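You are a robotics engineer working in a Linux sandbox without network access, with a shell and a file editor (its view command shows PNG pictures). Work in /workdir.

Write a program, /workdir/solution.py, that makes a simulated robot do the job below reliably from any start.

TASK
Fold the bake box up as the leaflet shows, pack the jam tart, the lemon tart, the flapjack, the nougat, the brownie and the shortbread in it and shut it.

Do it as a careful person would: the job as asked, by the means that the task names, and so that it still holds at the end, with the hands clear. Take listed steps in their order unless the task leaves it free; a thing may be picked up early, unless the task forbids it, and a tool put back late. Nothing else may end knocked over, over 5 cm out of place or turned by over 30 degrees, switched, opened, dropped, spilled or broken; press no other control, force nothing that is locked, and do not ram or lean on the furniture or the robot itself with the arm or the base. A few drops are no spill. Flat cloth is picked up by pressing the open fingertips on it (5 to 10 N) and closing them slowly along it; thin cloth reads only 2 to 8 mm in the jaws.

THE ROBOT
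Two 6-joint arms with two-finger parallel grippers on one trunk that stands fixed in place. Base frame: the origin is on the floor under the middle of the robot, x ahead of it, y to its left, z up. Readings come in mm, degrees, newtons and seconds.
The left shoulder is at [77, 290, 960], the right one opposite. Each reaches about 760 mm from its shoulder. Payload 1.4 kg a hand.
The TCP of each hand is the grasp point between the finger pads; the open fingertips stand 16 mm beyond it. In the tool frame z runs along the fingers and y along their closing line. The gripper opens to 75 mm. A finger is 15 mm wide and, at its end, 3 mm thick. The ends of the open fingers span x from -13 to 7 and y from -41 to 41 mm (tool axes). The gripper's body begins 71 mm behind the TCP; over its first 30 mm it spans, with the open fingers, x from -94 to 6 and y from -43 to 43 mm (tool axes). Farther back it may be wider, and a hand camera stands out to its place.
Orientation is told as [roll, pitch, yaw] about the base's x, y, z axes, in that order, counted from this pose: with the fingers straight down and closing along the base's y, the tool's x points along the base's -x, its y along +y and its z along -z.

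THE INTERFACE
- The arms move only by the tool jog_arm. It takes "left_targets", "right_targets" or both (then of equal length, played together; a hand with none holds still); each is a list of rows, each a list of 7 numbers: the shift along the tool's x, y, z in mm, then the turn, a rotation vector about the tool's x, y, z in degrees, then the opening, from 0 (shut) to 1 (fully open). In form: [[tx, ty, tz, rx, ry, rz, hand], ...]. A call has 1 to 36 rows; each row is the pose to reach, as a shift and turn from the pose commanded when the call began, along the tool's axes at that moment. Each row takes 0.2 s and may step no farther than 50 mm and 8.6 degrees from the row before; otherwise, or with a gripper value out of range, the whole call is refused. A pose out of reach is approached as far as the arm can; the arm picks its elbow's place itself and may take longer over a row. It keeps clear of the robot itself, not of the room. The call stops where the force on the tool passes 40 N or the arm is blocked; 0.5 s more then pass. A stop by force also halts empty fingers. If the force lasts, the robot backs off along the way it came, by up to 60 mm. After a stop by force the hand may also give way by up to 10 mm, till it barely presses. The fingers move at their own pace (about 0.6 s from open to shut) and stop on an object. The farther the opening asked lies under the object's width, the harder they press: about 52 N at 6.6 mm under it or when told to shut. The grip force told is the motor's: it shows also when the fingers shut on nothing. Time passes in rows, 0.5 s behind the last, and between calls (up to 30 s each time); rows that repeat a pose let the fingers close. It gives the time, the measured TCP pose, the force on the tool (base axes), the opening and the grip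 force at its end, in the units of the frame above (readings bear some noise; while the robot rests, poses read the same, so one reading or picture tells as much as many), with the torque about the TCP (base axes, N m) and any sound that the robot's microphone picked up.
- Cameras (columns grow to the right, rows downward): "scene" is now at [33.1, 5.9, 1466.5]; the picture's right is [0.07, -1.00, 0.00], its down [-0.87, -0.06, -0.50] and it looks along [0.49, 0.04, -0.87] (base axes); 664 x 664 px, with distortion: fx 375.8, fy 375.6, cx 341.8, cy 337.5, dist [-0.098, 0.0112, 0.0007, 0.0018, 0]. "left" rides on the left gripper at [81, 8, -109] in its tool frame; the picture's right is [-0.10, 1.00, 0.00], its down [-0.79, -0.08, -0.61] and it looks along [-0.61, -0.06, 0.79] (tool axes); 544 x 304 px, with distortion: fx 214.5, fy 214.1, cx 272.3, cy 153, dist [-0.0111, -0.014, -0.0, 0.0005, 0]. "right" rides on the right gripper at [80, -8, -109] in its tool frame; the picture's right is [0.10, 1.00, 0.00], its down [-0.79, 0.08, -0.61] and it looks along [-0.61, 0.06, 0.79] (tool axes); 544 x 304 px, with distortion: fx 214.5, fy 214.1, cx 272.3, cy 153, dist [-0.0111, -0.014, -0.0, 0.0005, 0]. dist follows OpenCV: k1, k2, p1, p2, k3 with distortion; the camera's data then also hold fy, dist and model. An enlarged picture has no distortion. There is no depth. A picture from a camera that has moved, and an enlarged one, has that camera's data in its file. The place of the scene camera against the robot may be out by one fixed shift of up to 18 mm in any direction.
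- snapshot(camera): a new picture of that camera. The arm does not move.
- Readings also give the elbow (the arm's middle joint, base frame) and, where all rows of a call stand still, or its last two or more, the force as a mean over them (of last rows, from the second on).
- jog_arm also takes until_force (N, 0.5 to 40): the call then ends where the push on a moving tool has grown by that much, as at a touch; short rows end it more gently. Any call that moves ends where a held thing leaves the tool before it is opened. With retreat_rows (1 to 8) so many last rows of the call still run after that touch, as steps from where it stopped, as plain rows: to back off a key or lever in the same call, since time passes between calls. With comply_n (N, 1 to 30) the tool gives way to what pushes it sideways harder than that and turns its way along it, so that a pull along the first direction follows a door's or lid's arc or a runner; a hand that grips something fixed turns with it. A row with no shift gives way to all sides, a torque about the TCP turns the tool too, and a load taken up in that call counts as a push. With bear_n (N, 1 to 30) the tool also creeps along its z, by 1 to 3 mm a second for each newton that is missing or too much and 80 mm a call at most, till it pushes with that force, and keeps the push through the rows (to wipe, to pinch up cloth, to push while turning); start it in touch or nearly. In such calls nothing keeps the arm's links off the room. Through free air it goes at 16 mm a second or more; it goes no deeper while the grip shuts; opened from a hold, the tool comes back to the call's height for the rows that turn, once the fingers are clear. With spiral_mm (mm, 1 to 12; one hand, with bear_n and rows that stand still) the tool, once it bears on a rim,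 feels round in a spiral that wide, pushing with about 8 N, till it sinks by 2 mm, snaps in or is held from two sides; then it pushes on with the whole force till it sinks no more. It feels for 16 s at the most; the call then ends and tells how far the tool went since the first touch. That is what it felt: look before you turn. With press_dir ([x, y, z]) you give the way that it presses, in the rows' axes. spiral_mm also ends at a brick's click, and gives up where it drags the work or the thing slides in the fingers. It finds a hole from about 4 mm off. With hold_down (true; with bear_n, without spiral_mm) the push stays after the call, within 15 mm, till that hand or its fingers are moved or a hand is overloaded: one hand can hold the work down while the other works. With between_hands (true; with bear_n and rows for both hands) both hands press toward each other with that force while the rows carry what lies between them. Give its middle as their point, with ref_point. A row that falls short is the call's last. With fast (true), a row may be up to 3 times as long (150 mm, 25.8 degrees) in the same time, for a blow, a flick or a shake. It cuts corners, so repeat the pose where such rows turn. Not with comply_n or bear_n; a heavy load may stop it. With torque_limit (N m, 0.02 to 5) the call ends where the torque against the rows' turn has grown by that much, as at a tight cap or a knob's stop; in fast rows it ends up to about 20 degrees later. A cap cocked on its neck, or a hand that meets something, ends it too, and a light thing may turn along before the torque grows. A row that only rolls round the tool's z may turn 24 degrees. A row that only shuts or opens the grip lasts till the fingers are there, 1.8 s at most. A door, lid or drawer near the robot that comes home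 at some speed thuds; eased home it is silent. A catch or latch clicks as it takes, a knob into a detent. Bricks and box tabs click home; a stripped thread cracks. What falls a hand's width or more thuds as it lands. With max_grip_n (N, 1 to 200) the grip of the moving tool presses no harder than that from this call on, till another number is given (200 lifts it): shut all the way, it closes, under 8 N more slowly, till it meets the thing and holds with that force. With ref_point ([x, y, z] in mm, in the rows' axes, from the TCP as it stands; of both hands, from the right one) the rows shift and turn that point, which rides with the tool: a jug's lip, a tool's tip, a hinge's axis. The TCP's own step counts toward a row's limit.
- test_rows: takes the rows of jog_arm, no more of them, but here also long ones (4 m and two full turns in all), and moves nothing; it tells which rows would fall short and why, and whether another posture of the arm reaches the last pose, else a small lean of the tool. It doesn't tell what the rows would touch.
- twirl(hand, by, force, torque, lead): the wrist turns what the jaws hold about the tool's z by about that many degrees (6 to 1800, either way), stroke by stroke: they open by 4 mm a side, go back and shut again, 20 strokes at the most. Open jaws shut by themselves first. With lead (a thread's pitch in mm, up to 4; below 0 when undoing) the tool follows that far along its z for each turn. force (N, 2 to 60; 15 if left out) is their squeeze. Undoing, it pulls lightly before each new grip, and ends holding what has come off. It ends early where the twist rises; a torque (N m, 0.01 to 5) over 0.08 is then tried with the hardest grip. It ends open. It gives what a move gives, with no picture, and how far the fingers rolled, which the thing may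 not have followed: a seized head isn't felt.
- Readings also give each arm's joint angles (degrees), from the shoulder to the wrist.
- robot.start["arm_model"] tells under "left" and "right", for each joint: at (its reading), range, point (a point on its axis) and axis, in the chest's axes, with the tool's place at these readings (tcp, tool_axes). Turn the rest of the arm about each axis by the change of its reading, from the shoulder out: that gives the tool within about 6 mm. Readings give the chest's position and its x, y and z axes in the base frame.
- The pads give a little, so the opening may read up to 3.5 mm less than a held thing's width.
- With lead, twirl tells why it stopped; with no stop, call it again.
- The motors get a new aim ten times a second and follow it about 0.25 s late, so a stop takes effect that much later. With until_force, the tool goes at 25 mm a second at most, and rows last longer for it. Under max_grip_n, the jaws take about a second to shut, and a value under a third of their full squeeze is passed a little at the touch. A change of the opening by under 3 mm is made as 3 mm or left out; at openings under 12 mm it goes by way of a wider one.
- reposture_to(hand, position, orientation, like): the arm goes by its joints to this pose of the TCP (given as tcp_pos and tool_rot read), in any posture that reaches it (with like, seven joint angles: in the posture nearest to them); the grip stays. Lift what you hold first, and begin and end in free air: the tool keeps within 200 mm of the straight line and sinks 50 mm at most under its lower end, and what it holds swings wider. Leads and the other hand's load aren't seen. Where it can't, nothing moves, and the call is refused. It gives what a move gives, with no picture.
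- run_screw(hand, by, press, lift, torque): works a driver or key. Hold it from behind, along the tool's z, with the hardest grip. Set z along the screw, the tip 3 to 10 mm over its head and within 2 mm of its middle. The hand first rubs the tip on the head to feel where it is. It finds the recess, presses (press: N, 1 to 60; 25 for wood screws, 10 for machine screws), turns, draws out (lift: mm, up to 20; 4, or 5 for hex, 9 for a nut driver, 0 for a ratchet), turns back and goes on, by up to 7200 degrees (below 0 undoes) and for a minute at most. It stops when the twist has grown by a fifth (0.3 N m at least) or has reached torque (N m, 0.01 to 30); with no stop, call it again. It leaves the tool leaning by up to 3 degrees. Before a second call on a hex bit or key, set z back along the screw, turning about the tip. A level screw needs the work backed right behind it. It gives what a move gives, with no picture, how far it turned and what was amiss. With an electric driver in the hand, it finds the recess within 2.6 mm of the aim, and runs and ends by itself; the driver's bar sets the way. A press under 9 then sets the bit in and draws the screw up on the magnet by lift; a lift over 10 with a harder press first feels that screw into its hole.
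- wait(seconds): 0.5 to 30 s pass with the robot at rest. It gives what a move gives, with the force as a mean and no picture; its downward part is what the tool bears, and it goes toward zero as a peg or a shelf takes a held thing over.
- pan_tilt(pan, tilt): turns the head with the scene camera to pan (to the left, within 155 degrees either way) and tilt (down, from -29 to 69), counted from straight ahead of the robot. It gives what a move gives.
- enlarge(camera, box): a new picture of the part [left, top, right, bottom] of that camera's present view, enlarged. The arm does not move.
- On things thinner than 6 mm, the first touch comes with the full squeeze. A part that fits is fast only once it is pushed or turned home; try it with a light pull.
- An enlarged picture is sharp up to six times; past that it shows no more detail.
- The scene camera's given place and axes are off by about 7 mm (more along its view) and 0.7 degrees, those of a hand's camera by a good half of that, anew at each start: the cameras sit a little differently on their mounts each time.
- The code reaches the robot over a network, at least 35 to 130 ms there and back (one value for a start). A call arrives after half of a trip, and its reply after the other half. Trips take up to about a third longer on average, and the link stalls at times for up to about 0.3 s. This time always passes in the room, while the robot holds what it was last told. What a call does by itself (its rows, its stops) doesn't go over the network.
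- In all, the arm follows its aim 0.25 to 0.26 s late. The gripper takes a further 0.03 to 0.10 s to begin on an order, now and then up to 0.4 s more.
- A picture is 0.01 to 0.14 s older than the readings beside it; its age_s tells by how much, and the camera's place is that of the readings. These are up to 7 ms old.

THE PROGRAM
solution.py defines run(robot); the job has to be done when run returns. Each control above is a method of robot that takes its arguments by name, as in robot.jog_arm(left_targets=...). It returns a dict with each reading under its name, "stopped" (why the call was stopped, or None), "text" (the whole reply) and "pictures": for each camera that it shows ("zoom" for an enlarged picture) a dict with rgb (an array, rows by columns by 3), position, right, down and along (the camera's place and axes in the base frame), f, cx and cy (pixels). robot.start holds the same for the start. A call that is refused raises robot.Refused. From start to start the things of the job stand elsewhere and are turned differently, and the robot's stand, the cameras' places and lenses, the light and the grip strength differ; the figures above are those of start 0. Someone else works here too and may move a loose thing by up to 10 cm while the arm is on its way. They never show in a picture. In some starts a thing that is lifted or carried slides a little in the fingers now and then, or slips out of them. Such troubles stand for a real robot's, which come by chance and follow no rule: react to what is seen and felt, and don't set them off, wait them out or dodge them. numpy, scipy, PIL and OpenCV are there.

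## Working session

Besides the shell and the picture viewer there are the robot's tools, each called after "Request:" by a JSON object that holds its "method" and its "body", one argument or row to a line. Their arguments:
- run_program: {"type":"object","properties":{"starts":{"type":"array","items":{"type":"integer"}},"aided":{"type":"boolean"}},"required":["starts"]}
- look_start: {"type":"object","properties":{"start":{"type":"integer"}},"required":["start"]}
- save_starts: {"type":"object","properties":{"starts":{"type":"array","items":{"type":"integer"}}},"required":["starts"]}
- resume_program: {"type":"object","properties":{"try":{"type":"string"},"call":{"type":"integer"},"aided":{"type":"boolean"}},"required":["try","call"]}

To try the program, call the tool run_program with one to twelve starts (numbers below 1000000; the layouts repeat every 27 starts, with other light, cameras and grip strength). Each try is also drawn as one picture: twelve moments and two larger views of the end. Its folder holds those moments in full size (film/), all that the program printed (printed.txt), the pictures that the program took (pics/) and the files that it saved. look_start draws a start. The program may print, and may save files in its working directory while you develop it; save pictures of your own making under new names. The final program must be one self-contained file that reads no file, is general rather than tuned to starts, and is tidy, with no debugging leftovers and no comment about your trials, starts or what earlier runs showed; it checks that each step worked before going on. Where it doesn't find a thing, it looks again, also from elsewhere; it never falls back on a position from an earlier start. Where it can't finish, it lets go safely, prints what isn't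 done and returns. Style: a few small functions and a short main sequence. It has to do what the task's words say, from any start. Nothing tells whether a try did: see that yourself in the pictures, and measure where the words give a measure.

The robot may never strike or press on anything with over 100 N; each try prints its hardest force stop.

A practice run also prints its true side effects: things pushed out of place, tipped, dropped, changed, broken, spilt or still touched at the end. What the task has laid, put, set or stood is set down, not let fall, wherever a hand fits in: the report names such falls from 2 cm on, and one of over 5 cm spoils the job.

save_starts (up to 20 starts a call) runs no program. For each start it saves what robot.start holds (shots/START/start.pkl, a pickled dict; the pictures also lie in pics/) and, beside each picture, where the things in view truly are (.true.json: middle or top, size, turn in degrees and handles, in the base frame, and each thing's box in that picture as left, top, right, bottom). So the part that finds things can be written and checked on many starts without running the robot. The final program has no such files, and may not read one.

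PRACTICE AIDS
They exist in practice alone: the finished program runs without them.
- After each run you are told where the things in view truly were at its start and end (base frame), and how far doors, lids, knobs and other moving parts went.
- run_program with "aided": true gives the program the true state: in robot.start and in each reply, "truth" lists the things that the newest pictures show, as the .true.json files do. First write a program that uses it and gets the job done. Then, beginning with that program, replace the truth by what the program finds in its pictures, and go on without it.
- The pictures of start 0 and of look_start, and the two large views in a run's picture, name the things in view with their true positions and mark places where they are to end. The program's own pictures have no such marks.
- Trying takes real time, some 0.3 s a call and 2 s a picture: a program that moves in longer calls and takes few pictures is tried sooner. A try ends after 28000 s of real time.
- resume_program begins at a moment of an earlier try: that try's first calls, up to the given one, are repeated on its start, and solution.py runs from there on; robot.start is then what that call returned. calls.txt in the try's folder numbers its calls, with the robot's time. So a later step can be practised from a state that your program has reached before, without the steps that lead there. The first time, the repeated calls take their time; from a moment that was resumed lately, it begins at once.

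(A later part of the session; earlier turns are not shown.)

Request:
{"method": "run_program", "body": {
  "starts": [135,136,139,141,142,143,145,147,151,153,156,160],
  "aided": true
}}

```text
start 135: the program ran to its end; ended at 1875 s after 811 calls; force stops 0; side effects: none; picture: runs/079_start135/film.png
truly, at the start (base frame, mm): bake box middle [484.0, 207.0, 741.0], turned -30.0 degrees; jam tart middle [346.0, -189.0, 752.0], turned -56.0 degrees; bake box inside top [485.0, 208.0, 743.0], turned -30.0 degrees; lemon tart middle [382.0, -256.0, 752.0], turned -68.0 degrees; flapjack middle [412.0, -153.0, 753.0], turned -57.0 degrees; nougat middle [448.0, -220.0, 754.0], turned -64.0 degrees; brownie middle [478.0, -117.0, 754.0], turned -53.0 degrees; shortbread middle [514.0, -184.0, 752.0], turned -66.0 degrees; baking tray middle [430.0, -187.0, 744.0], turned -61.0 degrees; bake box left front ear middle [333.0, 176.0, 741.0], turned to -0.0 degrees (shut 90.0, open 0.0); bake box inner wall middle [406.0, 74.0, 741.0], turned to 0.0 degrees (shut 90.0, open 0.0); bake box wall top middle [420.0, 97.0, 741.0], turned to -0.0 degrees (shut 90.0, open 0.0); bake box front wall middle [433.0, 120.0, 741.0], turned to -0.0 degrees (shut 90.0, open 0.0); bake box left side middle [384.0, 265.0, 741.0], turned to 0.0 degrees (shut 90.0, open 0.0); bake box right front ear middle [531.0, 60.0, 741.0], turned to -0.0 degrees (shut 90.0, open 0.0); bake box left back ear middle [435.0, 351.0, 741.0], turned to 0.0 degrees (shut 90.0, open 0.0)
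truly, at the end (base frame, mm): bake box middle [368.0, 38.0, 741.0], turned -9.0 degrees; jam tart middle [321.0, 77.0, 751.0], turned 145.0 degrees; bake box inside top [368.0, 40.0, 743.0], turned -9.0 degrees; lemon tart middle [427.0, 61.0, 751.0], turned -61.0 degrees; flapjack middle [309.0, 22.0, 752.0], turned 81.0 degrees; nougat middle [374.0, 70.0, 753.0], turned -9.0 degrees; brownie middle [416.0, 4.0, 753.0], turned -99.0 degrees; shortbread middle [364.0, 5.0, 751.0], turned -9.0 degrees; baking tray middle [430.0, -187.0, 744.0], turned -61.0 degrees; bake box wall top middle [356.0, -35.0, 789.0], turned to 79.0 degrees (shut 90.0, open 0.0)
truly, parts that move: bake box left front ear turns from 90 (shut) to 0 (open) degrees: -0 at the start, -27.9 to 124.4 on the way, 89.6 at the end; bake box inner wall turns from 90 (shut) to 0 (open) degrees: 0 at the start, -3.4 to 108.3 on the way, 100 at the end; bake box wall top turns from 90 (shut) to 0 (open) degrees: -0 at the start, -0.1 to 97.7 on the way, 79 at the end; bake box front wall turns from 90 (shut) to 0 (open) degrees: -0 at the start, -0.1 to 90.5 on the way, 89.5 at the end; bake box left side turns from 90 (shut) to 0 (open) degrees: 0 at the start, 0 to 146.5 on the way, 90.1 at the end; bake box right front ear turns from 90 (shut) to 0 (open) degrees: -0 at the start, -28.9 to 134.2 on the way, 89.6 at the end; bake box left back ear turns from 90 (shut) to 0 (open) degrees: 0 at the start, -27.9 to 152.1 on the way, 89.4 at the end; bake box left lid wing turns from 90 (shut) to 0 (open) degrees: 0 at the start, 0 to 157.1 on the way, 91.6 at the end

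start 136: the program ran to its end; ended at 1866 s after 796 calls; force stops 0; side effects: none; picture: runs/079_start136/film.png
truly, at the start (base frame, mm): bake box middle [486.0, 249.0, 741.0], turned -9.0 degrees; jam tart middle [431.0, -115.0, 752.0], turned -65.0 degrees; bake box inside top [486.0, 250.0, 743.0], turned -9.0 degrees; lemon tart middle [457.0, -186.0, 752.0], turned -77.0 degrees; flapjack middle [501.0, -89.0, 753.0], turned -66.0 degrees; nougat middle [528.0, -160.0, 754.0], turned -73.0 degrees; brownie middle [571.0, -62.0, 754.0], turned -62.0 degrees; shortbread middle [598.0, -134.0, 752.0], turned -75.0 degrees; bake box left front ear middle [356.0, 166.0, 741.0], turned to -0.0 degrees (shut 90.0, open 0.0); bake box left side middle [372.0, 267.0, 741.0], turned to 0.0 degrees (shut 90.0, open 0.0); bake box wall top middle [465.0, 123.0, 741.0], turned to -0.0 degrees (shut 90.0, open 0.0); bake box front wall middle [470.0, 150.0, 741.0], turned to -0.0 degrees (shut 90.0, open 0.0); bake box inner wall middle [461.0, 97.0, 741.0], turned to 0.0 degrees (shut 90.0, open 0.0); bake box left back ear middle [388.0, 365.0, 741.0], turned to 0.0 degrees (shut 90.0, open 0.0); baking tray middle [514.0, -124.0, 744.0], turned -70.0 degrees; bake box back wall middle [501.0, 348.0, 741.0], turned to -0.0 degrees (shut 90.0, open 0.0)
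truly, at the end (base frame, mm): bake box middle [420.0, 81.0, 741.0], turned 0.0 degrees; jam tart middle [369.0, 112.0, 751.0], turned -51.0 degrees; bake box inside top [420.0, 83.0, 743.0], turned 0.0 degrees; lemon tart middle [480.0, 113.0, 751.0], turned -61.0 degrees; flapjack middle [371.0, 56.0, 752.0], turned -91.0 degrees; nougat middle [422.0, 118.0, 753.0], turned -2.0 degrees; brownie middle [476.0, 57.0, 753.0], turned -91.0 degrees; shortbread middle [423.0, 62.0, 751.0], turned -2.0 degrees; bake box left back ear middle [356.0, 155.0, 765.0], turned to 89.4 degrees (shut 90.0, open 0.0)
truly, parts that move: bake box left front ear turns from 90 (shut) to 0 (open) degrees: -0 at the start, -25.7 to 126 on the way, 89.6 at the end; bake box left side turns from 90 (shut) to 0 (open) degrees: 0 at the start, 0 to 145.3 on the way, 89.8 at the end; bake box wall top turns from 90 (shut) to 0 (open) degrees: -0 at the start, -0 to 97.6 on the way, 79.9 at the end; bake box front wall turns from 90 (shut) to 0 (open) degrees: -0 at the start, -0.2 to 90.5 on the way, 89.5 at the end; bake box inner wall turns from 90 (shut) to 0 (open) degrees: 0 at the start, -0.6 to 102 on the way, 99.1 at the end; bake box left back ear turns from 90 (shut) to 0 (open) degrees: 0 at the start, -25.7 to 149.2 on the way, 89.4 at the end; bake box back wall turns from 90 (shut) to 0 (open) degrees: -0 at the start, -6.4 to 90.5 on the way, 87.5 at the end; bake box left lid wing turns from 90 (shut) to 0 (open) degrees: 0 at the start, 0 to 153.6 on the way, 89 at the end

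start 139: the program ran to its end; ended at 1647 s after 711 calls; force stops 0; side effects: none; picture: runs/079_start139/film.png
truly, at the start (base frame, mm): bake box middle [462.0, 114.0, 741.0], turned -40.0 degrees; jam tart middle [435.0, -348.0, 752.0], turned 24.0 degrees; bake box inside top [463.0, 115.0, 743.0], turned -40.0 degrees; lemon tart middle [506.0, -323.0, 752.0], turned 12.0 degrees; flapjack middle [410.0, -277.0, 753.0], turned 23.0 degrees; nougat middle [482.0, -252.0, 754.0], turned 16.0 degrees; brownie middle [385.0, -206.0, 754.0], turned 27.0 degrees; shortbread middle [457.0, -181.0, 752.0], turned 14.0 degrees; bake box inner wall middle [364.0, -4.0, 741.0], turned to 0.0 degrees (shut 90.0, open 0.0); bake box wall top middle [381.0, 16.0, 741.0], turned to -0.0 degrees (shut 90.0, open 0.0); bake box left front ear middle [308.0, 109.0, 741.0], turned to -0.0 degrees (shut 90.0, open 0.0); bake box front wall middle [398.0, 37.0, 741.0], turned to -0.0 degrees (shut 90.0, open 0.0); bake box right front ear middle [485.0, -38.0, 741.0], turned to -0.0 degrees (shut 90.0, open 0.0); bake box left side middle [373.0, 188.0, 741.0], turned to 0.0 degrees (shut 90.0, open 0.0); baking tray middle [446.0, -264.0, 744.0], turned 19.0 degrees; bake box right side middle [550.0, 40.0, 741.0], turned to 0.0 degrees (shut 90.0, open 0.0)
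truly, at the end (base frame, mm): bake box middle [363.0, 22.0, 741.0], turned -36.0 degrees; jam tart middle [339.0, 77.0, 751.0], turned -175.0 degrees; bake box inside top [364.0, 23.0, 743.0], turned -36.0 degrees; lemon tart middle [422.0, 16.0, 751.0], turned -9.0 degrees; flapjack middle [302.0, 33.0, 752.0], turned -127.0 degrees; nougat middle [382.0, 46.0, 753.0], turned 54.0 degrees; brownie middle [385.0, -206.0, 754.0], turned 27.0 degrees; shortbread middle [457.0, -181.0, 752.0], turned 14.0 degrees; bake box left lid wing middle [398.0, 222.0, 803.0], turned to 85.3 degrees (shut 90.0, open 0.0); baking tray middle [446.0, -264.0, 744.0], turned 19.0 degrees; bake box lid flap middle [514.0, 231.0, 831.0], turned to 54.1 degrees (shut 90.0, open 0.0); bake box right front ear middle [371.0, -75.0, 766.0], turned to 89.6 degrees (shut 90.0, open 0.0); bake box wall top middle [320.0, -38.0, 789.0], turned to 79.5 degrees (shut 90.0, open 0.0); bake box lid middle [472.0, 173.0, 786.0], turned to -0.3 degrees (shut 90.0, open 0.0)
truly, parts that move: bake box inner wall turns from 90 (shut) to 0 (open) degrees: 0 at the start, -6.3 to 108.1 on the way, 99.5 at the end; bake box wall top turns from 90 (shut) to 0 (open) degrees: -0 at the start, -0.2 to 94.6 on the way, 79.5 at the end; bake box left front ear turns from 90 (shut) to 0 (open) degrees: -0 at the start, -38.5 to 157.5 on the way, 89.6 at the end; bake box front wall turns from 90 (shut) to 0 (open) degrees: -0 at the start, -0 to 90.6 on the way, 89.5 at the end; bake box right front ear turns from 90 (shut) to 0 (open) degrees: -0 at the start, -75.1 to 133.8 on the way, 89.6 at the end; bake box left side turns from 90 (shut) to 0 (open) degrees: 0 at the start, 0 to 151.1 on the way,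 89.7 at the end; bake box right side turns from 90 (shut) to 0 (open) degrees: 0 at the start, 0 to 162.2 on the way, 88.9 at the end; bake box left back ear turns from 90 (shut) to 0 (open) degrees: 0 at the start, -39 to 154.5 on the way, 91 at the end
Not done from this step on: pack brownie (the brownie is not where it was)

start 141: the program ran to its end; ended at 1794 s after 785 calls; force stops 0; side effects: none; picture: runs/079_start141/film.png
truly, at the start (base frame, mm): bake box middle [559.0, 244.0, 741.0], turned 32.0 degrees; jam tart middle [459.0, -244.0, 752.0], turned -14.0 degrees; bake box inside top [558.0, 246.0, 743.0], turned 32.0 degrees; lemon tart middle [531.0, -269.0, 752.0], turned -26.0 degrees; flapjack middle [484.0, -174.0, 753.0], turned -15.0 degrees; nougat middle [555.0, -199.0, 754.0], turned -22.0 degrees; brownie middle [508.0, -103.0, 754.0], turned -11.0 degrees; shortbread middle [580.0, -128.0, 752.0], turned -24.0 degrees; bake box left side middle [462.0, 183.0, 741.0], turned to 0.0 degrees (shut 90.0, open 0.0); bake box left back ear middle [409.0, 267.0, 741.0], turned to 0.0 degrees (shut 90.0, open 0.0); bake box left front ear middle [517.0, 96.0, 741.0], turned to -0.0 degrees (shut 90.0, open 0.0); bake box left lid wing middle [364.0, 356.0, 741.0], turned to 0.0 degrees (shut 90.0, open 0.0); bake box back wall middle [505.0, 329.0, 741.0], turned to -0.0 degrees (shut 90.0, open 0.0); bake box front wall middle [613.0, 160.0, 741.0], turned to -0.0 degrees (shut 90.0, open 0.0); bake box lid middle [455.0, 409.0, 741.0], turned to 0.0 degrees (shut 90.0, open 0.0); bake box wall top middle [627.0, 137.0, 741.0], turned to -0.0 degrees (shut 90.0, open 0.0)
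truly, at the end (base frame, mm): bake box middle [414.0, 66.0, 741.0], turned -2.0 degrees; jam tart middle [365.0, 97.0, 751.0], turned -1.0 degrees; bake box inside top [414.0, 68.0, 743.0], turned -2.0 degrees; lemon tart middle [472.0, 95.0, 751.0], turned -7.0 degrees; flapjack middle [363.0, 43.0, 752.0], turned -92.0 degrees; nougat middle [415.0, 97.0, 753.0], turned -2.0 degrees; brownie middle [469.0, 38.0, 753.0], turned -90.0 degrees; shortbread middle [416.0, 44.0, 751.0], turned -2.0 degrees; bake box left back ear middle [352.0, 141.0, 764.0], turned to 90.3 degrees (shut 90.0, open 0.0); baking tray middle [521.0, -187.0, 744.0], turned -19.0 degrees
truly, parts that move: bake box left side turns from 90 (shut) to 0 (open) degrees: 0 at the start, 0 to 157 on the way, 91.1 at the end; bake box left back ear turns from 90 (shut) to 0 (open) degrees: 0 at the start, -65.5 to 155 on the way, 90.3 at the end; bake box left front ear turns from 90 (shut) to 0 (open) degrees: -0 at the start, -65.5 to 151.3 on the way, 89.6 at the end; bake box left lid wing turns from 90 (shut) to 0 (open) degrees: 0 at the start, 0 to 159.3 on the way, 93.6 at the end; bake box back wall turns from 90 (shut) to 0 (open) degrees: -0 at the start, -8.4 to 90.5 on the way, 87.9 at the end; bake box front wall turns from 90 (shut) to 0 (open) degrees: -0 at the start, -0.2 to 90.6 on the way, 89.5 at the end; bake box lid turns from 90 (shut) to 0 (open) degrees: 0 at the start, -0.1 to 94.7 on the way, 94.7 at the end; bake box wall top turns from 90 (shut) to 0 (open) degrees: -0 at the start, -0.1 to 98.4 on the way, 79.9 at the end

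start 142: the program ran to its end; ended at 1842 s after 847 calls; force stops 1, the hardest at 40 N; side effects: none; picture: runs/079_start142/film.png
truly, at the start (base frame, mm): bake box middle [506.0, 220.0, 741.0], turned 11.0 degrees; jam tart middle [516.0, -231.0, 752.0], turned -14.0 degrees; bake box inside top [505.0, 222.0, 743.0], turned 11.0 degrees; lemon tart middle [588.0, -256.0, 752.0], turned -26.0 degrees; flapjack middle [541.0, -160.0, 753.0], turned -15.0 degrees; nougat middle [613.0, -185.0, 754.0], turned -22.0 degrees; brownie middle [566.0, -89.0, 754.0], turned -11.0 degrees; shortbread middle [638.0, -115.0, 752.0], turned -24.0 degrees; bake box left front ear middle [413.0, 97.0, 741.0], turned to -0.0 degrees (shut 90.0, open 0.0); bake box left side middle [393.0, 198.0, 741.0], turned to 0.0 degrees (shut 90.0, open 0.0); bake box left back ear middle [374.0, 295.0, 741.0], turned to 0.0 degrees (shut 90.0, open 0.0); bake box front wall middle [525.0, 121.0, 741.0], turned to -0.0 degrees (shut 90.0, open 0.0); bake box wall top middle [530.0, 95.0, 741.0], turned to -0.0 degrees (shut 90.0, open 0.0); bake box inner wall middle [535.0, 69.0, 741.0], turned to 0.0 degrees (shut 90.0, open 0.0); bake box back wall middle [486.0, 318.0, 741.0], turned to -0.0 degrees (shut 90.0, open 0.0); bake box left lid wing middle [364.0, 394.0, 741.0], turned to 0.0 degrees (shut 90.0, open 0.0)
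truly, at the end (base frame, mm): bake box middle [369.0, 87.0, 741.0], turned -35.0 degrees; jam tart middle [341.0, 142.0, 751.0], turned -34.0 degrees; bake box inside top [369.0, 89.0, 743.0], turned -35.0 degrees; lemon tart middle [431.0, 82.0, 751.0], turned -47.0 degrees; flapjack middle [311.0, 96.0, 752.0], turned 55.0 degrees; nougat middle [392.0, 116.0, 753.0], turned -35.0 degrees; brownie middle [401.0, 35.0, 753.0], turned -35.0 degrees; shortbread middle [634.0, -119.0, 752.0], turned -24.0 degrees; bake box left lid wing middle [401.0, 288.0, 803.0], turned to 88.0 degrees (shut 90.0, open 0.0); bake box lid flap middle [515.0, 299.0, 830.0], turned to 57.3 degrees (shut 90.0, open 0.0); bake box left back ear middle [357.0, 184.0, 765.0], turned to 90.4 degrees (shut 90.0, open 0.0); bake box lid middle [475.0, 241.0, 785.0], turned to -0.6 degrees (shut 90.0, open 0.0); bake box left side middle [293.0, 139.0, 765.0], turned to 89.9 degrees (shut 90.0, open 0.0)
truly, parts that move: bake box left front ear turns from 90 (shut) to 0 (open) degrees: -0 at the start, -25 to 154.3 on the way, 89.6 at the end; bake box left side turns from 90 (shut) to 0 (open) degrees: 0 at the start, 0 to 145.1 on the way, 89.9 at the end; bake box left back ear turns from 90 (shut) to 0 (open) degrees: 0 at the start, -25 to 155.1 on the way, 90.4 at the end; bake box front wall turns from 90 (shut) to 0 (open) degrees: -0 at the start, -0.1 to 90.5 on the way, 89.5 at the end; bake box wall top turns from 90 (shut) to 0 (open) degrees: -0 at the start, -0.1 to 98.1 on the way, 80 at the end; bake box inner wall turns from 90 (shut) to 0 (open) degrees: 0 at the start, -7.7 to 102 on the way, 98.9 at the end; bake box back wall turns from 90 (shut) to 0 (open) degrees: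 -0 at the start, -3.5 to 55.6 on the way, 21.9 at the end; bake box left lid wing turns from 90 (shut) to 0 (open) degrees: 0 at the start, 0 to 152.5 on the way, 88 at the end
Not done from this step on: pack brownie (the fingers do not close on the brownie)

start 143: the program ran to its end; ended at 1732 s after 773 calls; force stops 1, the hardest at 40 N; side effects: none; picture: runs/079_start143/film.png
truly, at the start (base frame, mm): bake box middle [478.0, 137.0, 741.0], turned -43.0 degrees; jam tart middle [524.0, -312.0, 752.0], turned 38.0 degrees; bake box inside top [479.0, 139.0, 743.0], turned -43.0 degrees; lemon tart middle [587.0, -271.0, 752.0], turned 26.0 degrees; flapjack middle [483.0, -249.0, 753.0], turned 37.0 degrees; nougat middle [547.0, -208.0, 754.0], turned 30.0 degrees; brownie middle [442.0, -186.0, 754.0], turned 41.0 degrees; shortbread middle [506.0, -145.0, 752.0], turned 28.0 degrees; bake box inner wall middle [373.0, 25.0, 741.0], turned to 0.0 degrees (shut 90.0, open 0.0); bake box left front ear middle [324.0, 141.0, 741.0], turned to -0.0 degrees (shut 90.0, open 0.0); bake box wall top middle [391.0, 44.0, 741.0], turned to -0.0 degrees (shut 90.0, open 0.0); bake box front wall middle [409.0, 64.0, 741.0], turned to -0.0 degrees (shut 90.0, open 0.0); bake box left side middle [393.0, 216.0, 741.0], turned to 0.0 degrees (shut 90.0, open 0.0); bake box right front ear middle [492.0, -16.0, 741.0], turned to -0.0 degrees (shut 90.0, open 0.0); bake box right side middle [562.0, 59.0, 741.0], turned to 0.0 degrees (shut 90.0, open 0.0); bake box left back ear middle [461.0, 289.0, 741.0], turned to 0.0 degrees (shut 90.0, open 0.0)
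truly, at the end (base frame, mm): bake box middle [367.0, 105.0, 741.0], turned 0.0 degrees; jam tart middle [314.0, 136.0, 751.0], turned -129.0 degrees; bake box inside top [367.0, 107.0, 743.0], turned 0.0 degrees; lemon tart middle [415.0, 136.0, 752.0], turned -39.0 degrees; flapjack middle [313.0, 81.0, 752.0], turned -90.0 degrees; nougat middle [367.0, 135.0, 753.0], turned 180.0 degrees; brownie middle [417.0, 79.0, 753.0], turned 0.0 degrees; shortbread middle [367.0, 82.0, 751.0], turned 179.0 degrees; bake box left back ear middle [302.0, 179.0, 765.0], turned to 89.4 degrees (shut 90.0, open 0.0); baking tray middle [515.0, -229.0, 744.0], turned 33.0 degrees; bake box back wall middle [367.0, 183.0, 765.0], turned to 87.5 degrees (shut 90.0, open 0.0); bake box right back ear middle [432.0, 178.0, 765.0], turned to 89.4 degrees (shut 90.0, open 0.0)
truly, parts that move: bake box inner wall turns from 90 (shut) to 0 (open) degrees: 0 at the start, -1.2 to 103.7 on the way, 98.9 at the end; bake box left front ear turns from 90 (shut) to 0 (open) degrees: -0 at the start, -48.6 to 156.4 on the way, 89.6 at the end; bake box wall top turns from 90 (shut) to 0 (open) degrees: -0 at the start, -0.1 to 98 on the way, 80.1 at the end; bake box front wall turns from 90 (shut) to 0 (open) degrees: -0 at the start, -0 to 90.5 on the way, 89.5 at the end; bake box left side turns from 90 (shut) to 0 (open) degrees: 0 at the start, 0 to 154.4 on the way, 90.2 at the end; bake box right front ear turns from 90 (shut) to 0 (open) degrees: -0 at the start, -69.4 to 134.9 on the way, 89.6 at the end; bake box right side turns from 90 (shut) to 0 (open) degrees: 0 at the start, 0 to 160.9 on the way, 90.6 at the end; bake box left back ear turns from 90 (shut) to 0 (open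) degrees: 0 at the start, -49 to 156.6 on the way, 89.4 at the end

start 145: the program ran to its end; ended at 1816 s after 784 calls; force stops 0; side effects: bake shortbread broken; picture: runs/079_start145/film.png
truly, at the start (base frame, mm): bake box middle [517.0, 205.0, 741.0], turned -11.0 degrees; jam tart middle [504.0, -238.0, 752.0], turned 111.0 degrees; bake box inside top [518.0, 207.0, 743.0], turned -11.0 degrees; lemon tart middle [482.0, -165.0, 752.0], turned 99.0 degrees; flapjack middle [432.0, -259.0, 753.0], turned 110.0 degrees; nougat middle [410.0, -187.0, 754.0], turned 103.0 degrees; brownie middle [360.0, -281.0, 754.0], turned 114.0 degrees; shortbread middle [338.0, -208.0, 752.0], turned 101.0 degrees; bake box left front ear middle [385.0, 126.0, 741.0], turned to -0.0 degrees (shut 90.0, open 0.0); baking tray middle [421.0, -223.0, 744.0], turned 106.0 degrees; bake box left side middle [404.0, 227.0, 741.0], turned to 0.0 degrees (shut 90.0, open 0.0); bake box inner wall middle [489.0, 54.0, 741.0], turned to 0.0 degrees (shut 90.0, open 0.0); bake box wall top middle [494.0, 80.0, 741.0], turned to -0.0 degrees (shut 90.0, open 0.0); bake box front wall middle [499.0, 107.0, 741.0], turned to -0.0 degrees (shut 90.0, open 0.0); bake box left back ear middle [423.0, 325.0, 741.0], turned to 0.0 degrees (shut 90.0, open 0.0); bake box right front ear middle [611.0, 84.0, 741.0], turned to -0.0 degrees (shut 90.0, open 0.0)
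truly, at the end (base frame, mm): bake box middle [381.0, 58.0, 741.0], turned -5.0 degrees; jam tart middle [332.0, 92.0, 751.0], turned -57.0 degrees; bake box inside top [381.0, 60.0, 743.0], turned -5.0 degrees; lemon tart middle [436.0, 86.0, 751.0], turned 109.0 degrees; flapjack middle [331.0, 36.0, 752.0], turned -95.0 degrees; nougat middle [385.0, 94.0, 753.0], turned 175.0 degrees; brownie middle [433.0, 30.0, 753.0], turned 85.0 degrees; shortbread middle [382.0, 36.0, 751.0], turned 175.0 degrees; baking tray middle [421.0, -223.0, 744.0], turned 106.0 degrees; bake box left back ear middle [322.0, 137.0, 765.0], turned to 89.5 degrees (shut 90.0, open 0.0)
truly, parts that move: bake box left front ear turns from 90 (shut) to 0 (open) degrees: -0 at the start, -22.6 to 156.7 on the way, 89.6 at the end; bake box left side turns from 90 (shut) to 0 (open) degrees: 0 at the start, 0 to 144.2 on the way, 89.4 at the end; bake box inner wall turns from 90 (shut) to 0 (open) degrees: 0 at the start, -1 to 104.3 on the way, 99 at the end; bake box wall top turns from 90 (shut) to 0 (open) degrees: -0 at the start, -0 to 98.6 on the way, 80 at the end; bake box front wall turns from 90 (shut) to 0 (open) degrees: -0 at the start, -0 to 90.6 on the way, 89.5 at the end; bake box left back ear turns from 90 (shut) to 0 (open) degrees: 0 at the start, -22.5 to 152.1 on the way, 89.5 at the end; bake box right front ear turns from 90 (shut) to 0 (open) degrees: -0 at the start, -33.6 to 134.8 on the way, 89.6 at the end; bake box left lid wing turns from 90 (shut) to 0 (open) degrees: 0 at the start, 0 to 151.7 on the way, 87.7 at the end

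start 147: the program ran to its end; ended at 1669 s after 759 calls; force stops 0; side effects: none; picture: runs/079_start147/film.png
truly, at the start (base frame, mm): bake box middle [469.0, 206.0, 741.0], turned 51.0 degrees; jam tart middle [593.0, -159.0, 752.0], turned 143.0 degrees; bake box inside top [468.0, 207.0, 743.0], turned 51.0 degrees; lemon tart middle [537.0, -108.0, 752.0], turned 131.0 degrees; flapjack middle [542.0, -215.0, 753.0], turned 142.0 degrees; nougat middle [486.0, -163.0, 754.0], turned 135.0 degrees; brownie middle [491.0, -270.0, 754.0], turned 146.0 degrees; shortbread middle [435.0, -219.0, 752.0], turned 133.0 degrees; bake box left side middle [397.0, 116.0, 741.0], turned to 0.0 degrees (shut 90.0, open 0.0); bake box left back ear middle [319.0, 179.0, 741.0], turned to 0.0 degrees (shut 90.0, open 0.0); bake box left front ear middle [477.0, 52.0, 741.0], turned to -0.0 degrees (shut 90.0, open 0.0); bake box left lid wing middle [249.0, 249.0, 741.0], turned to 0.0 degrees (shut 90.0, open 0.0); bake box back wall middle [391.0, 269.0, 741.0], turned to -0.0 degrees (shut 90.0, open 0.0); baking tray middle [514.0, -189.0, 744.0], turned 138.0 degrees; bake box front wall middle [547.0, 143.0, 741.0], turned to -0.0 degrees (shut 90.0, open 0.0); bake box lid middle [317.0, 329.0, 741.0], turned to 0.0 degrees (shut 90.0, open 0.0)
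truly, at the end (base frame, mm): bake box middle [384.0, 79.0, 741.0], turned -38.0 degrees; jam tart middle [363.0, 136.0, 751.0], turned -63.0 degrees; bake box inside top [385.0, 80.0, 743.0], turned -38.0 degrees; lemon tart middle [443.0, 73.0, 751.0], turned 108.0 degrees; flapjack middle [329.0, 90.0, 752.0], turned -128.0 degrees; nougat middle [403.0, 103.0, 753.0], turned 142.0 degrees; brownie middle [413.0, 28.0, 753.0], turned 52.0 degrees; shortbread middle [435.0, -219.0, 752.0], turned 133.0 degrees; bake box left lid wing middle [426.0, 278.0, 803.0], turned to 86.4 degrees (shut 90.0, open 0.0); bake box lid flap middle [541.0, 283.0, 830.0], turned to 57.1 degrees (shut 90.0, open 0.0); baking tray middle [514.0, -189.0, 744.0], turned 138.0 degrees; bake box left back ear middle [378.0, 178.0, 765.0], turned to 87.1 degrees (shut 90.0, open 0.0); bake box lid middle [498.0, 227.0, 785.0], turned to -0.6 degrees (shut 90.0, open 0.0)
truly, parts that move: bake box left side turns from 90 (shut) to 0 (open) degrees: 0 at the start, 0 to 152 on the way, 88.8 at the end; bake box left back ear turns from 90 (shut) to 0 (open) degrees: 0 at the start, -40.7 to 152.1 on the way, 87.1 at the end; bake box left front ear turns from 90 (shut) to 0 (open) degrees: -0 at the start, -40.2 to 159.5 on the way, 89.6 at the end; bake box left lid wing turns from 90 (shut) to 0 (open) degrees: 0 at the start, 0 to 147.5 on the way, 86.4 at the end; bake box back wall turns from 90 (shut) to 0 (open) degrees: -0 at the start, -2.6 to 55.5 on the way, 22.1 at the end; bake box front wall turns from 90 (shut) to 0 (open) degrees: -0 at the start, -0.1 to 90.6 on the way, 89.5 at the end; bake box lid turns from 90 (shut) to 0 (open) degrees: 0 at the start, -0.6 to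 12.3 on the way, -0.6 at the end; bake box lid flap turns from 90 (shut) to 0 (open) degrees: 0 at the start, 0 to 105.6 on the way, 57.1 at the end
Not done from this step on: pack brownie (the brownie is not where it was)

start 151: the program ran to its end; ended at 1948 s after 853 calls; force stops 0; side effects: none; picture: runs/079_start151/film.png
truly, at the start (base frame, mm): bake box middle [517.0, 256.0, 741.0], turned -24.0 degrees; jam tart middle [507.0, -244.0, 752.0], turned -5.0 degrees; bake box inside top [518.0, 257.0, 743.0], turned -24.0 degrees; lemon tart middle [582.0, -257.0, 752.0], turned -17.0 degrees; flapjack middle [520.0, -170.0, 753.0], turned -6.0 degrees; nougat middle [595.0, -183.0, 754.0], turned -13.0 degrees; brownie middle [533.0, -96.0, 754.0], turned -2.0 degrees; shortbread middle [607.0, -109.0, 752.0], turned -15.0 degrees; bake box left front ear middle [370.0, 209.0, 741.0], turned to -0.0 degrees (shut 90.0, open 0.0); bake box inner wall middle [454.0, 115.0, 741.0], turned to 0.0 degrees (shut 90.0, open 0.0); bake box wall top middle [465.0, 140.0, 741.0], turned to -0.0 degrees (shut 90.0, open 0.0); bake box front wall middle [476.0, 164.0, 741.0], turned to -0.0 degrees (shut 90.0, open 0.0); bake box left side middle [412.0, 303.0, 741.0], turned to 0.0 degrees (shut 90.0, open 0.0); bake box right front ear middle [580.0, 115.0, 741.0], turned to -0.0 degrees (shut 90.0, open 0.0); bake box left back ear middle [453.0, 394.0, 741.0], turned to 0.0 degrees (shut 90.0, open 0.0); bake box right side middle [622.0, 208.0, 741.0], turned to 0.0 degrees (shut 90.0, open 0.0)
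truly, at the end (base frame, mm): bake box middle [371.0, 26.0, 741.0], turned -8.0 degrees; jam tart middle [326.0, 62.0, 751.0], turned -177.0 degrees; bake box inside top [372.0, 28.0, 743.0], turned -8.0 degrees; lemon tart middle [430.0, 48.0, 751.0], turned -38.0 degrees; flapjack middle [318.0, 7.0, 752.0], turned 76.0 degrees; nougat middle [380.0, 57.0, 753.0], turned -99.0 degrees; brownie middle [421.0, -6.0, 753.0], turned -9.0 degrees; shortbread middle [370.0, 7.0, 751.0], turned 82.0 degrees; bake box wall top middle [361.0, -47.0, 789.0], turned to 79.5 degrees (shut 90.0, open 0.0)
truly, parts that move: bake box left front ear turns from 90 (shut) to 0 (open) degrees: -0 at the start, -24.4 to 130 on the way, 89.6 at the end; bake box inner wall turns from 90 (shut) to 0 (open) degrees: 0 at the start, -3.3 to 107.9 on the way, 99.4 at the end; bake box wall top turns from 90 (shut) to 0 (open) degrees: -0 at the start, -0.2 to 97.7 on the way, 79.5 at the end; bake box front wall turns from 90 (shut) to 0 (open) degrees: -0 at the start, -0.1 to 90.5 on the way, 89.5 at the end; bake box left side turns from 90 (shut) to 0 (open) degrees: 0 at the start, 0 to 144.9 on the way, 89 at the end; bake box right front ear turns from 90 (shut) to 0 (open) degrees: -0 at the start, -44.3 to 149.1 on the way, 89.6 at the end; bake box left back ear turns from 90 (shut) to 0 (open) degrees: 0 at the start, -24.3 to 151.9 on the way, 89.9 at the end; bake box right side turns from 90 (shut) to 0 (open) degrees: 0 at the start, 0 to 153.2 on the way, 90.1 at the end

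start 153: the program ran to its end; ended at 1715 s after 771 calls; force stops 0; side effects: none; picture: runs/079_start153/film.png
truly, at the start (base frame, mm): bake box middle [405.0, 189.0, 741.0], turned -89.0 degrees; jam tart middle [385.0, -54.0, 752.0], turned -176.0 degrees; bake box inside top [407.0, 189.0, 743.0], turned -89.0 degrees; lemon tart middle [309.0, -53.0, 752.0], turned 172.0 degrees; flapjack middle [384.0, -129.0, 753.0], turned -177.0 degrees; nougat middle [308.0, -128.0, 754.0], turned 176.0 degrees; brownie middle [383.0, -204.0, 754.0], turned -173.0 degrees; shortbread middle [307.0, -203.0, 752.0], turned 174.0 degrees; bake box right front ear middle [304.0, 72.0, 741.0], turned to -0.0 degrees (shut 90.0, open 0.0); bake box inner wall middle [251.0, 186.0, 741.0], turned to 0.0 degrees (shut 90.0, open 0.0); bake box wall top middle [278.0, 186.0, 741.0], turned to -0.0 degrees (shut 90.0, open 0.0); bake box front wall middle [305.0, 187.0, 741.0], turned to -0.0 degrees (shut 90.0, open 0.0); bake box right side middle [407.0, 73.0, 741.0], turned to 0.0 degrees (shut 90.0, open 0.0); baking tray middle [346.0, -129.0, 744.0], turned 179.0 degrees; bake box left front ear middle [300.0, 302.0, 741.0], turned to -0.0 degrees (shut 90.0, open 0.0); bake box right back ear middle [507.0, 75.0, 741.0], turned to 0.0 degrees (shut 90.0, open 0.0)
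truly, at the end (base frame, mm): bake box middle [367.0, 98.0, 741.0], turned -12.0 degrees; bake box inside top [367.0, 99.0, 743.0], turned -12.0 degrees; nougat middle [372.0, 128.0, 753.0], turned -102.0 degrees; brownie middle [416.0, 60.0, 753.0], turned 167.0 degrees; shortbread middle [363.0, 75.0, 751.0], turned 168.0 degrees; baking tray middle [346.0, -129.0, 744.0], turned 179.0 degrees; bake box back wall middle [382.0, 174.0, 765.0], turned to 87.7 degrees (shut 90.0, open 0.0); bake box left lid wing middle [282.0, 120.0, 767.0], turned to 88.0 degrees (shut 90.0, open 0.0); bake box left side middle [278.0, 116.0, 765.0], turned to 91.3 degrees (shut 90.0, open 0.0)
truly, parts that move: bake box right front ear turns from 90 (shut) to 0 (open) degrees: -0 at the start, -62.3 to 149.9 on the way, 89.6 at the end; bake box inner wall turns from 90 (shut) to 0 (open) degrees: 0 at the start, -7.3 to 107.4 on the way, 99.3 at the end; bake box wall top turns from 90 (shut) to 0 (open) degrees: -0 at the start, -0.2 to 98 on the way, 79.7 at the end; bake box front wall turns from 90 (shut) to 0 (open) degrees: -0 at the start, -0 to 90.6 on the way, 89.5 at the end; bake box right side turns from 90 (shut) to 0 (open) degrees: 0 at the start, 0 to 158.9 on the way, 89.8 at the end; bake box left front ear turns from 90 (shut) to 0 (open) degrees: -0 at the start, -72.6 to 150.2 on the way, 89.6 at the end; bake box right back ear turns from 90 (shut) to 0 (open) degrees: 0 at the start, -62.6 to 160.3 on the way, 93.2 at the end; bake box left side turns from 90 (shut) to 0 (open) degrees: 0 at the start, 0 to 161.6 on the way, 91.3 at the end

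start 156: the program ran to its end; ended at 2388 s after 1144 calls; force stops 2, the hardest at 50 N; side effects: none; picture: runs/079_start156/film.png
truly, at the start (base frame, mm): bake box middle [297.0, 150.0, 741.0], turned -28.0 degrees; jam tart middle [323.0, -101.0, 752.0], turned 177.0 degrees; bake box inside top [298.0, 152.0, 743.0], turned -28.0 degrees; lemon tart middle [248.0, -91.0, 752.0], turned 165.0 degrees; flapjack middle [313.0, -176.0, 753.0], turned 176.0 degrees; nougat middle [238.0, -166.0, 754.0], turned 169.0 degrees; brownie middle [303.0, -250.0, 754.0], turned -180.0 degrees; shortbread middle [228.0, -240.0, 752.0], turned 167.0 degrees; bake box wall top middle [237.0, 38.0, 741.0], turned to -0.0 degrees (shut 90.0, open 0.0); bake box front wall middle [249.0, 62.0, 741.0], turned to -0.0 degrees (shut 90.0, open 0.0); bake box inner wall middle [224.0, 15.0, 741.0], turned to 0.0 degrees (shut 90.0, open 0.0); bake box right front ear middle [350.0, 6.0, 741.0], turned to -0.0 degrees (shut 90.0, open 0.0); bake box right side middle [398.0, 96.0, 741.0], turned to 0.0 degrees (shut 90.0, open 0.0); bake box left front ear middle [147.0, 115.0, 741.0], turned to -0.0 degrees (shut 90.0, open 0.0); bake box left side middle [195.0, 205.0, 741.0], turned to -0.0 degrees (shut 90.0, open 0.0); baking tray middle [275.0, -171.0, 744.0], turned 172.0 degrees
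truly, at the end (base frame, mm): bake box middle [363.0, 98.0, 741.0], turned -3.0 degrees; bake box inside top [363.0, 99.0, 743.0], turned -3.0 degrees; lemon tart middle [414.0, 130.0, 751.0], turned -106.0 degrees; flapjack middle [308.0, 73.0, 752.0], turned -93.0 degrees; nougat middle [365.0, 130.0, 753.0], turned 174.0 degrees; brownie middle [415.0, 71.0, 753.0], turned 87.0 degrees; shortbread middle [364.0, 75.0, 751.0], turned 177.0 degrees; baking tray middle [275.0, -170.0, 744.0], turned 172.0 degrees; bake box left back ear middle [302.0, 174.0, 765.0], turned to 90.1 degrees (shut 90.0, open 0.0); bake box back wall middle [367.0, 175.0, 765.0], turned to 88.7 degrees (shut 90.0, open 0.0)
truly, parts that move: bake box wall top turns from 90 (shut) to 0 (open) degrees: -0 at the start, -0.1 to 93.9 on the way, 81 at the end; bake box front wall turns from 90 (shut) to 0 (open) degrees: -0 at the start, -0.1 to 90.6 on the way, 89.5 at the end; bake box inner wall turns from 90 (shut) to 0 (open) degrees: 0 at the start, -2.4 to 110 on the way, 98 at the end; bake box right front ear turns from 90 (shut) to 0 (open) degrees: -0 at the start, -78.9 to 161.6 on the way, 89.6 at the end; bake box right side turns from 90 (shut) to 0 (open) degrees: 0 at the start, 0 to 161.5 on the way, 89.5 at the end; bake box left front ear turns from 90 (shut) to 0 (open) degrees: -0 at the start, -59.6 to 151.1 on the way, 89.6 at the end; bake box left side turns from 90 (shut) to 0 (open) degrees: -0 at the start, -0 to 155.5 on the way, 90.3 at the end; bake box left lid wing turns from 90 (shut) to 0 (open) degrees: 0 at the start, 0 to 149.4 on the way, 88.8 at the end

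start 160: the program ran to its end; ended at 2136 s after 915 calls; force stops 0; side effects: none; picture: runs/079_start160/film.png
truly, at the start (base frame, mm): bake box middle [348.0, 329.0, 741.0], turned -21.0 degrees; jam tart middle [321.0, -128.0, 752.0], turned 33.0 degrees; bake box inside top [348.0, 331.0, 743.0], turned -21.0 degrees; lemon tart middle [388.0, -93.0, 752.0], turned 21.0 degrees; flapjack middle [286.0, -61.0, 753.0], turned 32.0 degrees; nougat middle [353.0, -26.0, 754.0], turned 25.0 degrees; brownie middle [251.0, 5.0, 754.0], turned 36.0 degrees; shortbread middle [318.0, 40.0, 752.0], turned 23.0 degrees; bake box front wall middle [311.0, 236.0, 741.0], turned to -0.0 degrees (shut 90.0, open 0.0); bake box wall top middle [302.0, 211.0, 741.0], turned to -0.0 degrees (shut 90.0, open 0.0); bake box inner wall middle [292.0, 186.0, 741.0], turned to 0.0 degrees (shut 90.0, open 0.0); bake box left front ear middle [203.0, 276.0, 741.0], turned to -0.0 degrees (shut 90.0, open 0.0); baking tray middle [320.0, -44.0, 744.0], turned 28.0 degrees; bake box right front ear middle [418.0, 192.0, 741.0], turned to -0.0 degrees (shut 90.0, open 0.0); bake box left side middle [240.0, 371.0, 741.0], turned to 0.0 degrees (shut 90.0, open 0.0); bake box right side middle [455.0, 287.0, 741.0], turned to 0.0 degrees (shut 90.0, open 0.0)
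truly, at the end (base frame, mm): bake box middle [464.0, 212.0, 741.0], turned 15.0 degrees; lemon tart middle [504.0, 254.0, 751.0], turned 49.0 degrees; flapjack middle [418.0, 176.0, 752.0], turned 16.0 degrees; brownie middle [527.0, 203.0, 753.0], turned -165.0 degrees; shortbread middle [470.0, 189.0, 751.0], turned 15.0 degrees; bake box left back ear middle [382.0, 266.0, 765.0], turned to 90.0 degrees (shut 90.0, open 0.0); bake box back wall middle [444.0, 286.0, 765.0], turned to 88.5 degrees (shut 90.0, open 0.0); bake box left lid wing middle [379.0, 194.0, 767.0], turned to 90.8 degrees (shut 90.0, open 0.0); bake box left side middle [375.0, 188.0, 765.0], turned to 89.7 degrees (shut 90.0, open 0.0); bake box lid middle [462.0, 218.0, 785.0], turned to 94.2 degrees (shut 90.0, open 0.0); bake box right lid wing middle [547.0, 238.0, 767.0], turned to 90.9 degrees (shut 90.0, open 0.0)
truly, parts that move: bake box front wall turns from 90 (shut) to 0 (open) degrees: -0 at the start, -0.3 to 90.5 on the way, 89.5 at the end; bake box wall top turns from 90 (shut) to 0 (open) degrees: -0 at the start, -0 to 95.3 on the way, 80.5 at the end; bake box inner wall turns from 90 (shut) to 0 (open) degrees: 0 at the start, -3.9 to 110.6 on the way, 98.5 at the end; bake box left front ear turns from 90 (shut) to 0 (open) degrees: -0 at the start, -26.3 to 146.7 on the way, 89.6 at the end; bake box right front ear turns from 90 (shut) to 0 (open) degrees: -0 at the start, -34.2 to 151.3 on the way, 89.6 at the end; bake box left side turns from 90 (shut) to 0 (open) degrees: 0 at the start, 0 to 145.6 on the way, 89.7 at the end; bake box right side turns from 90 (shut) to 0 (open) degrees: 0 at the start, 0 to 150.3 on the way, 89.6 at the end; bake box left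 back ear turns from 90 (shut) to 0 (open) degrees: 0 at the start, -26.2 to 152.3 on the way, 90 at the end
```

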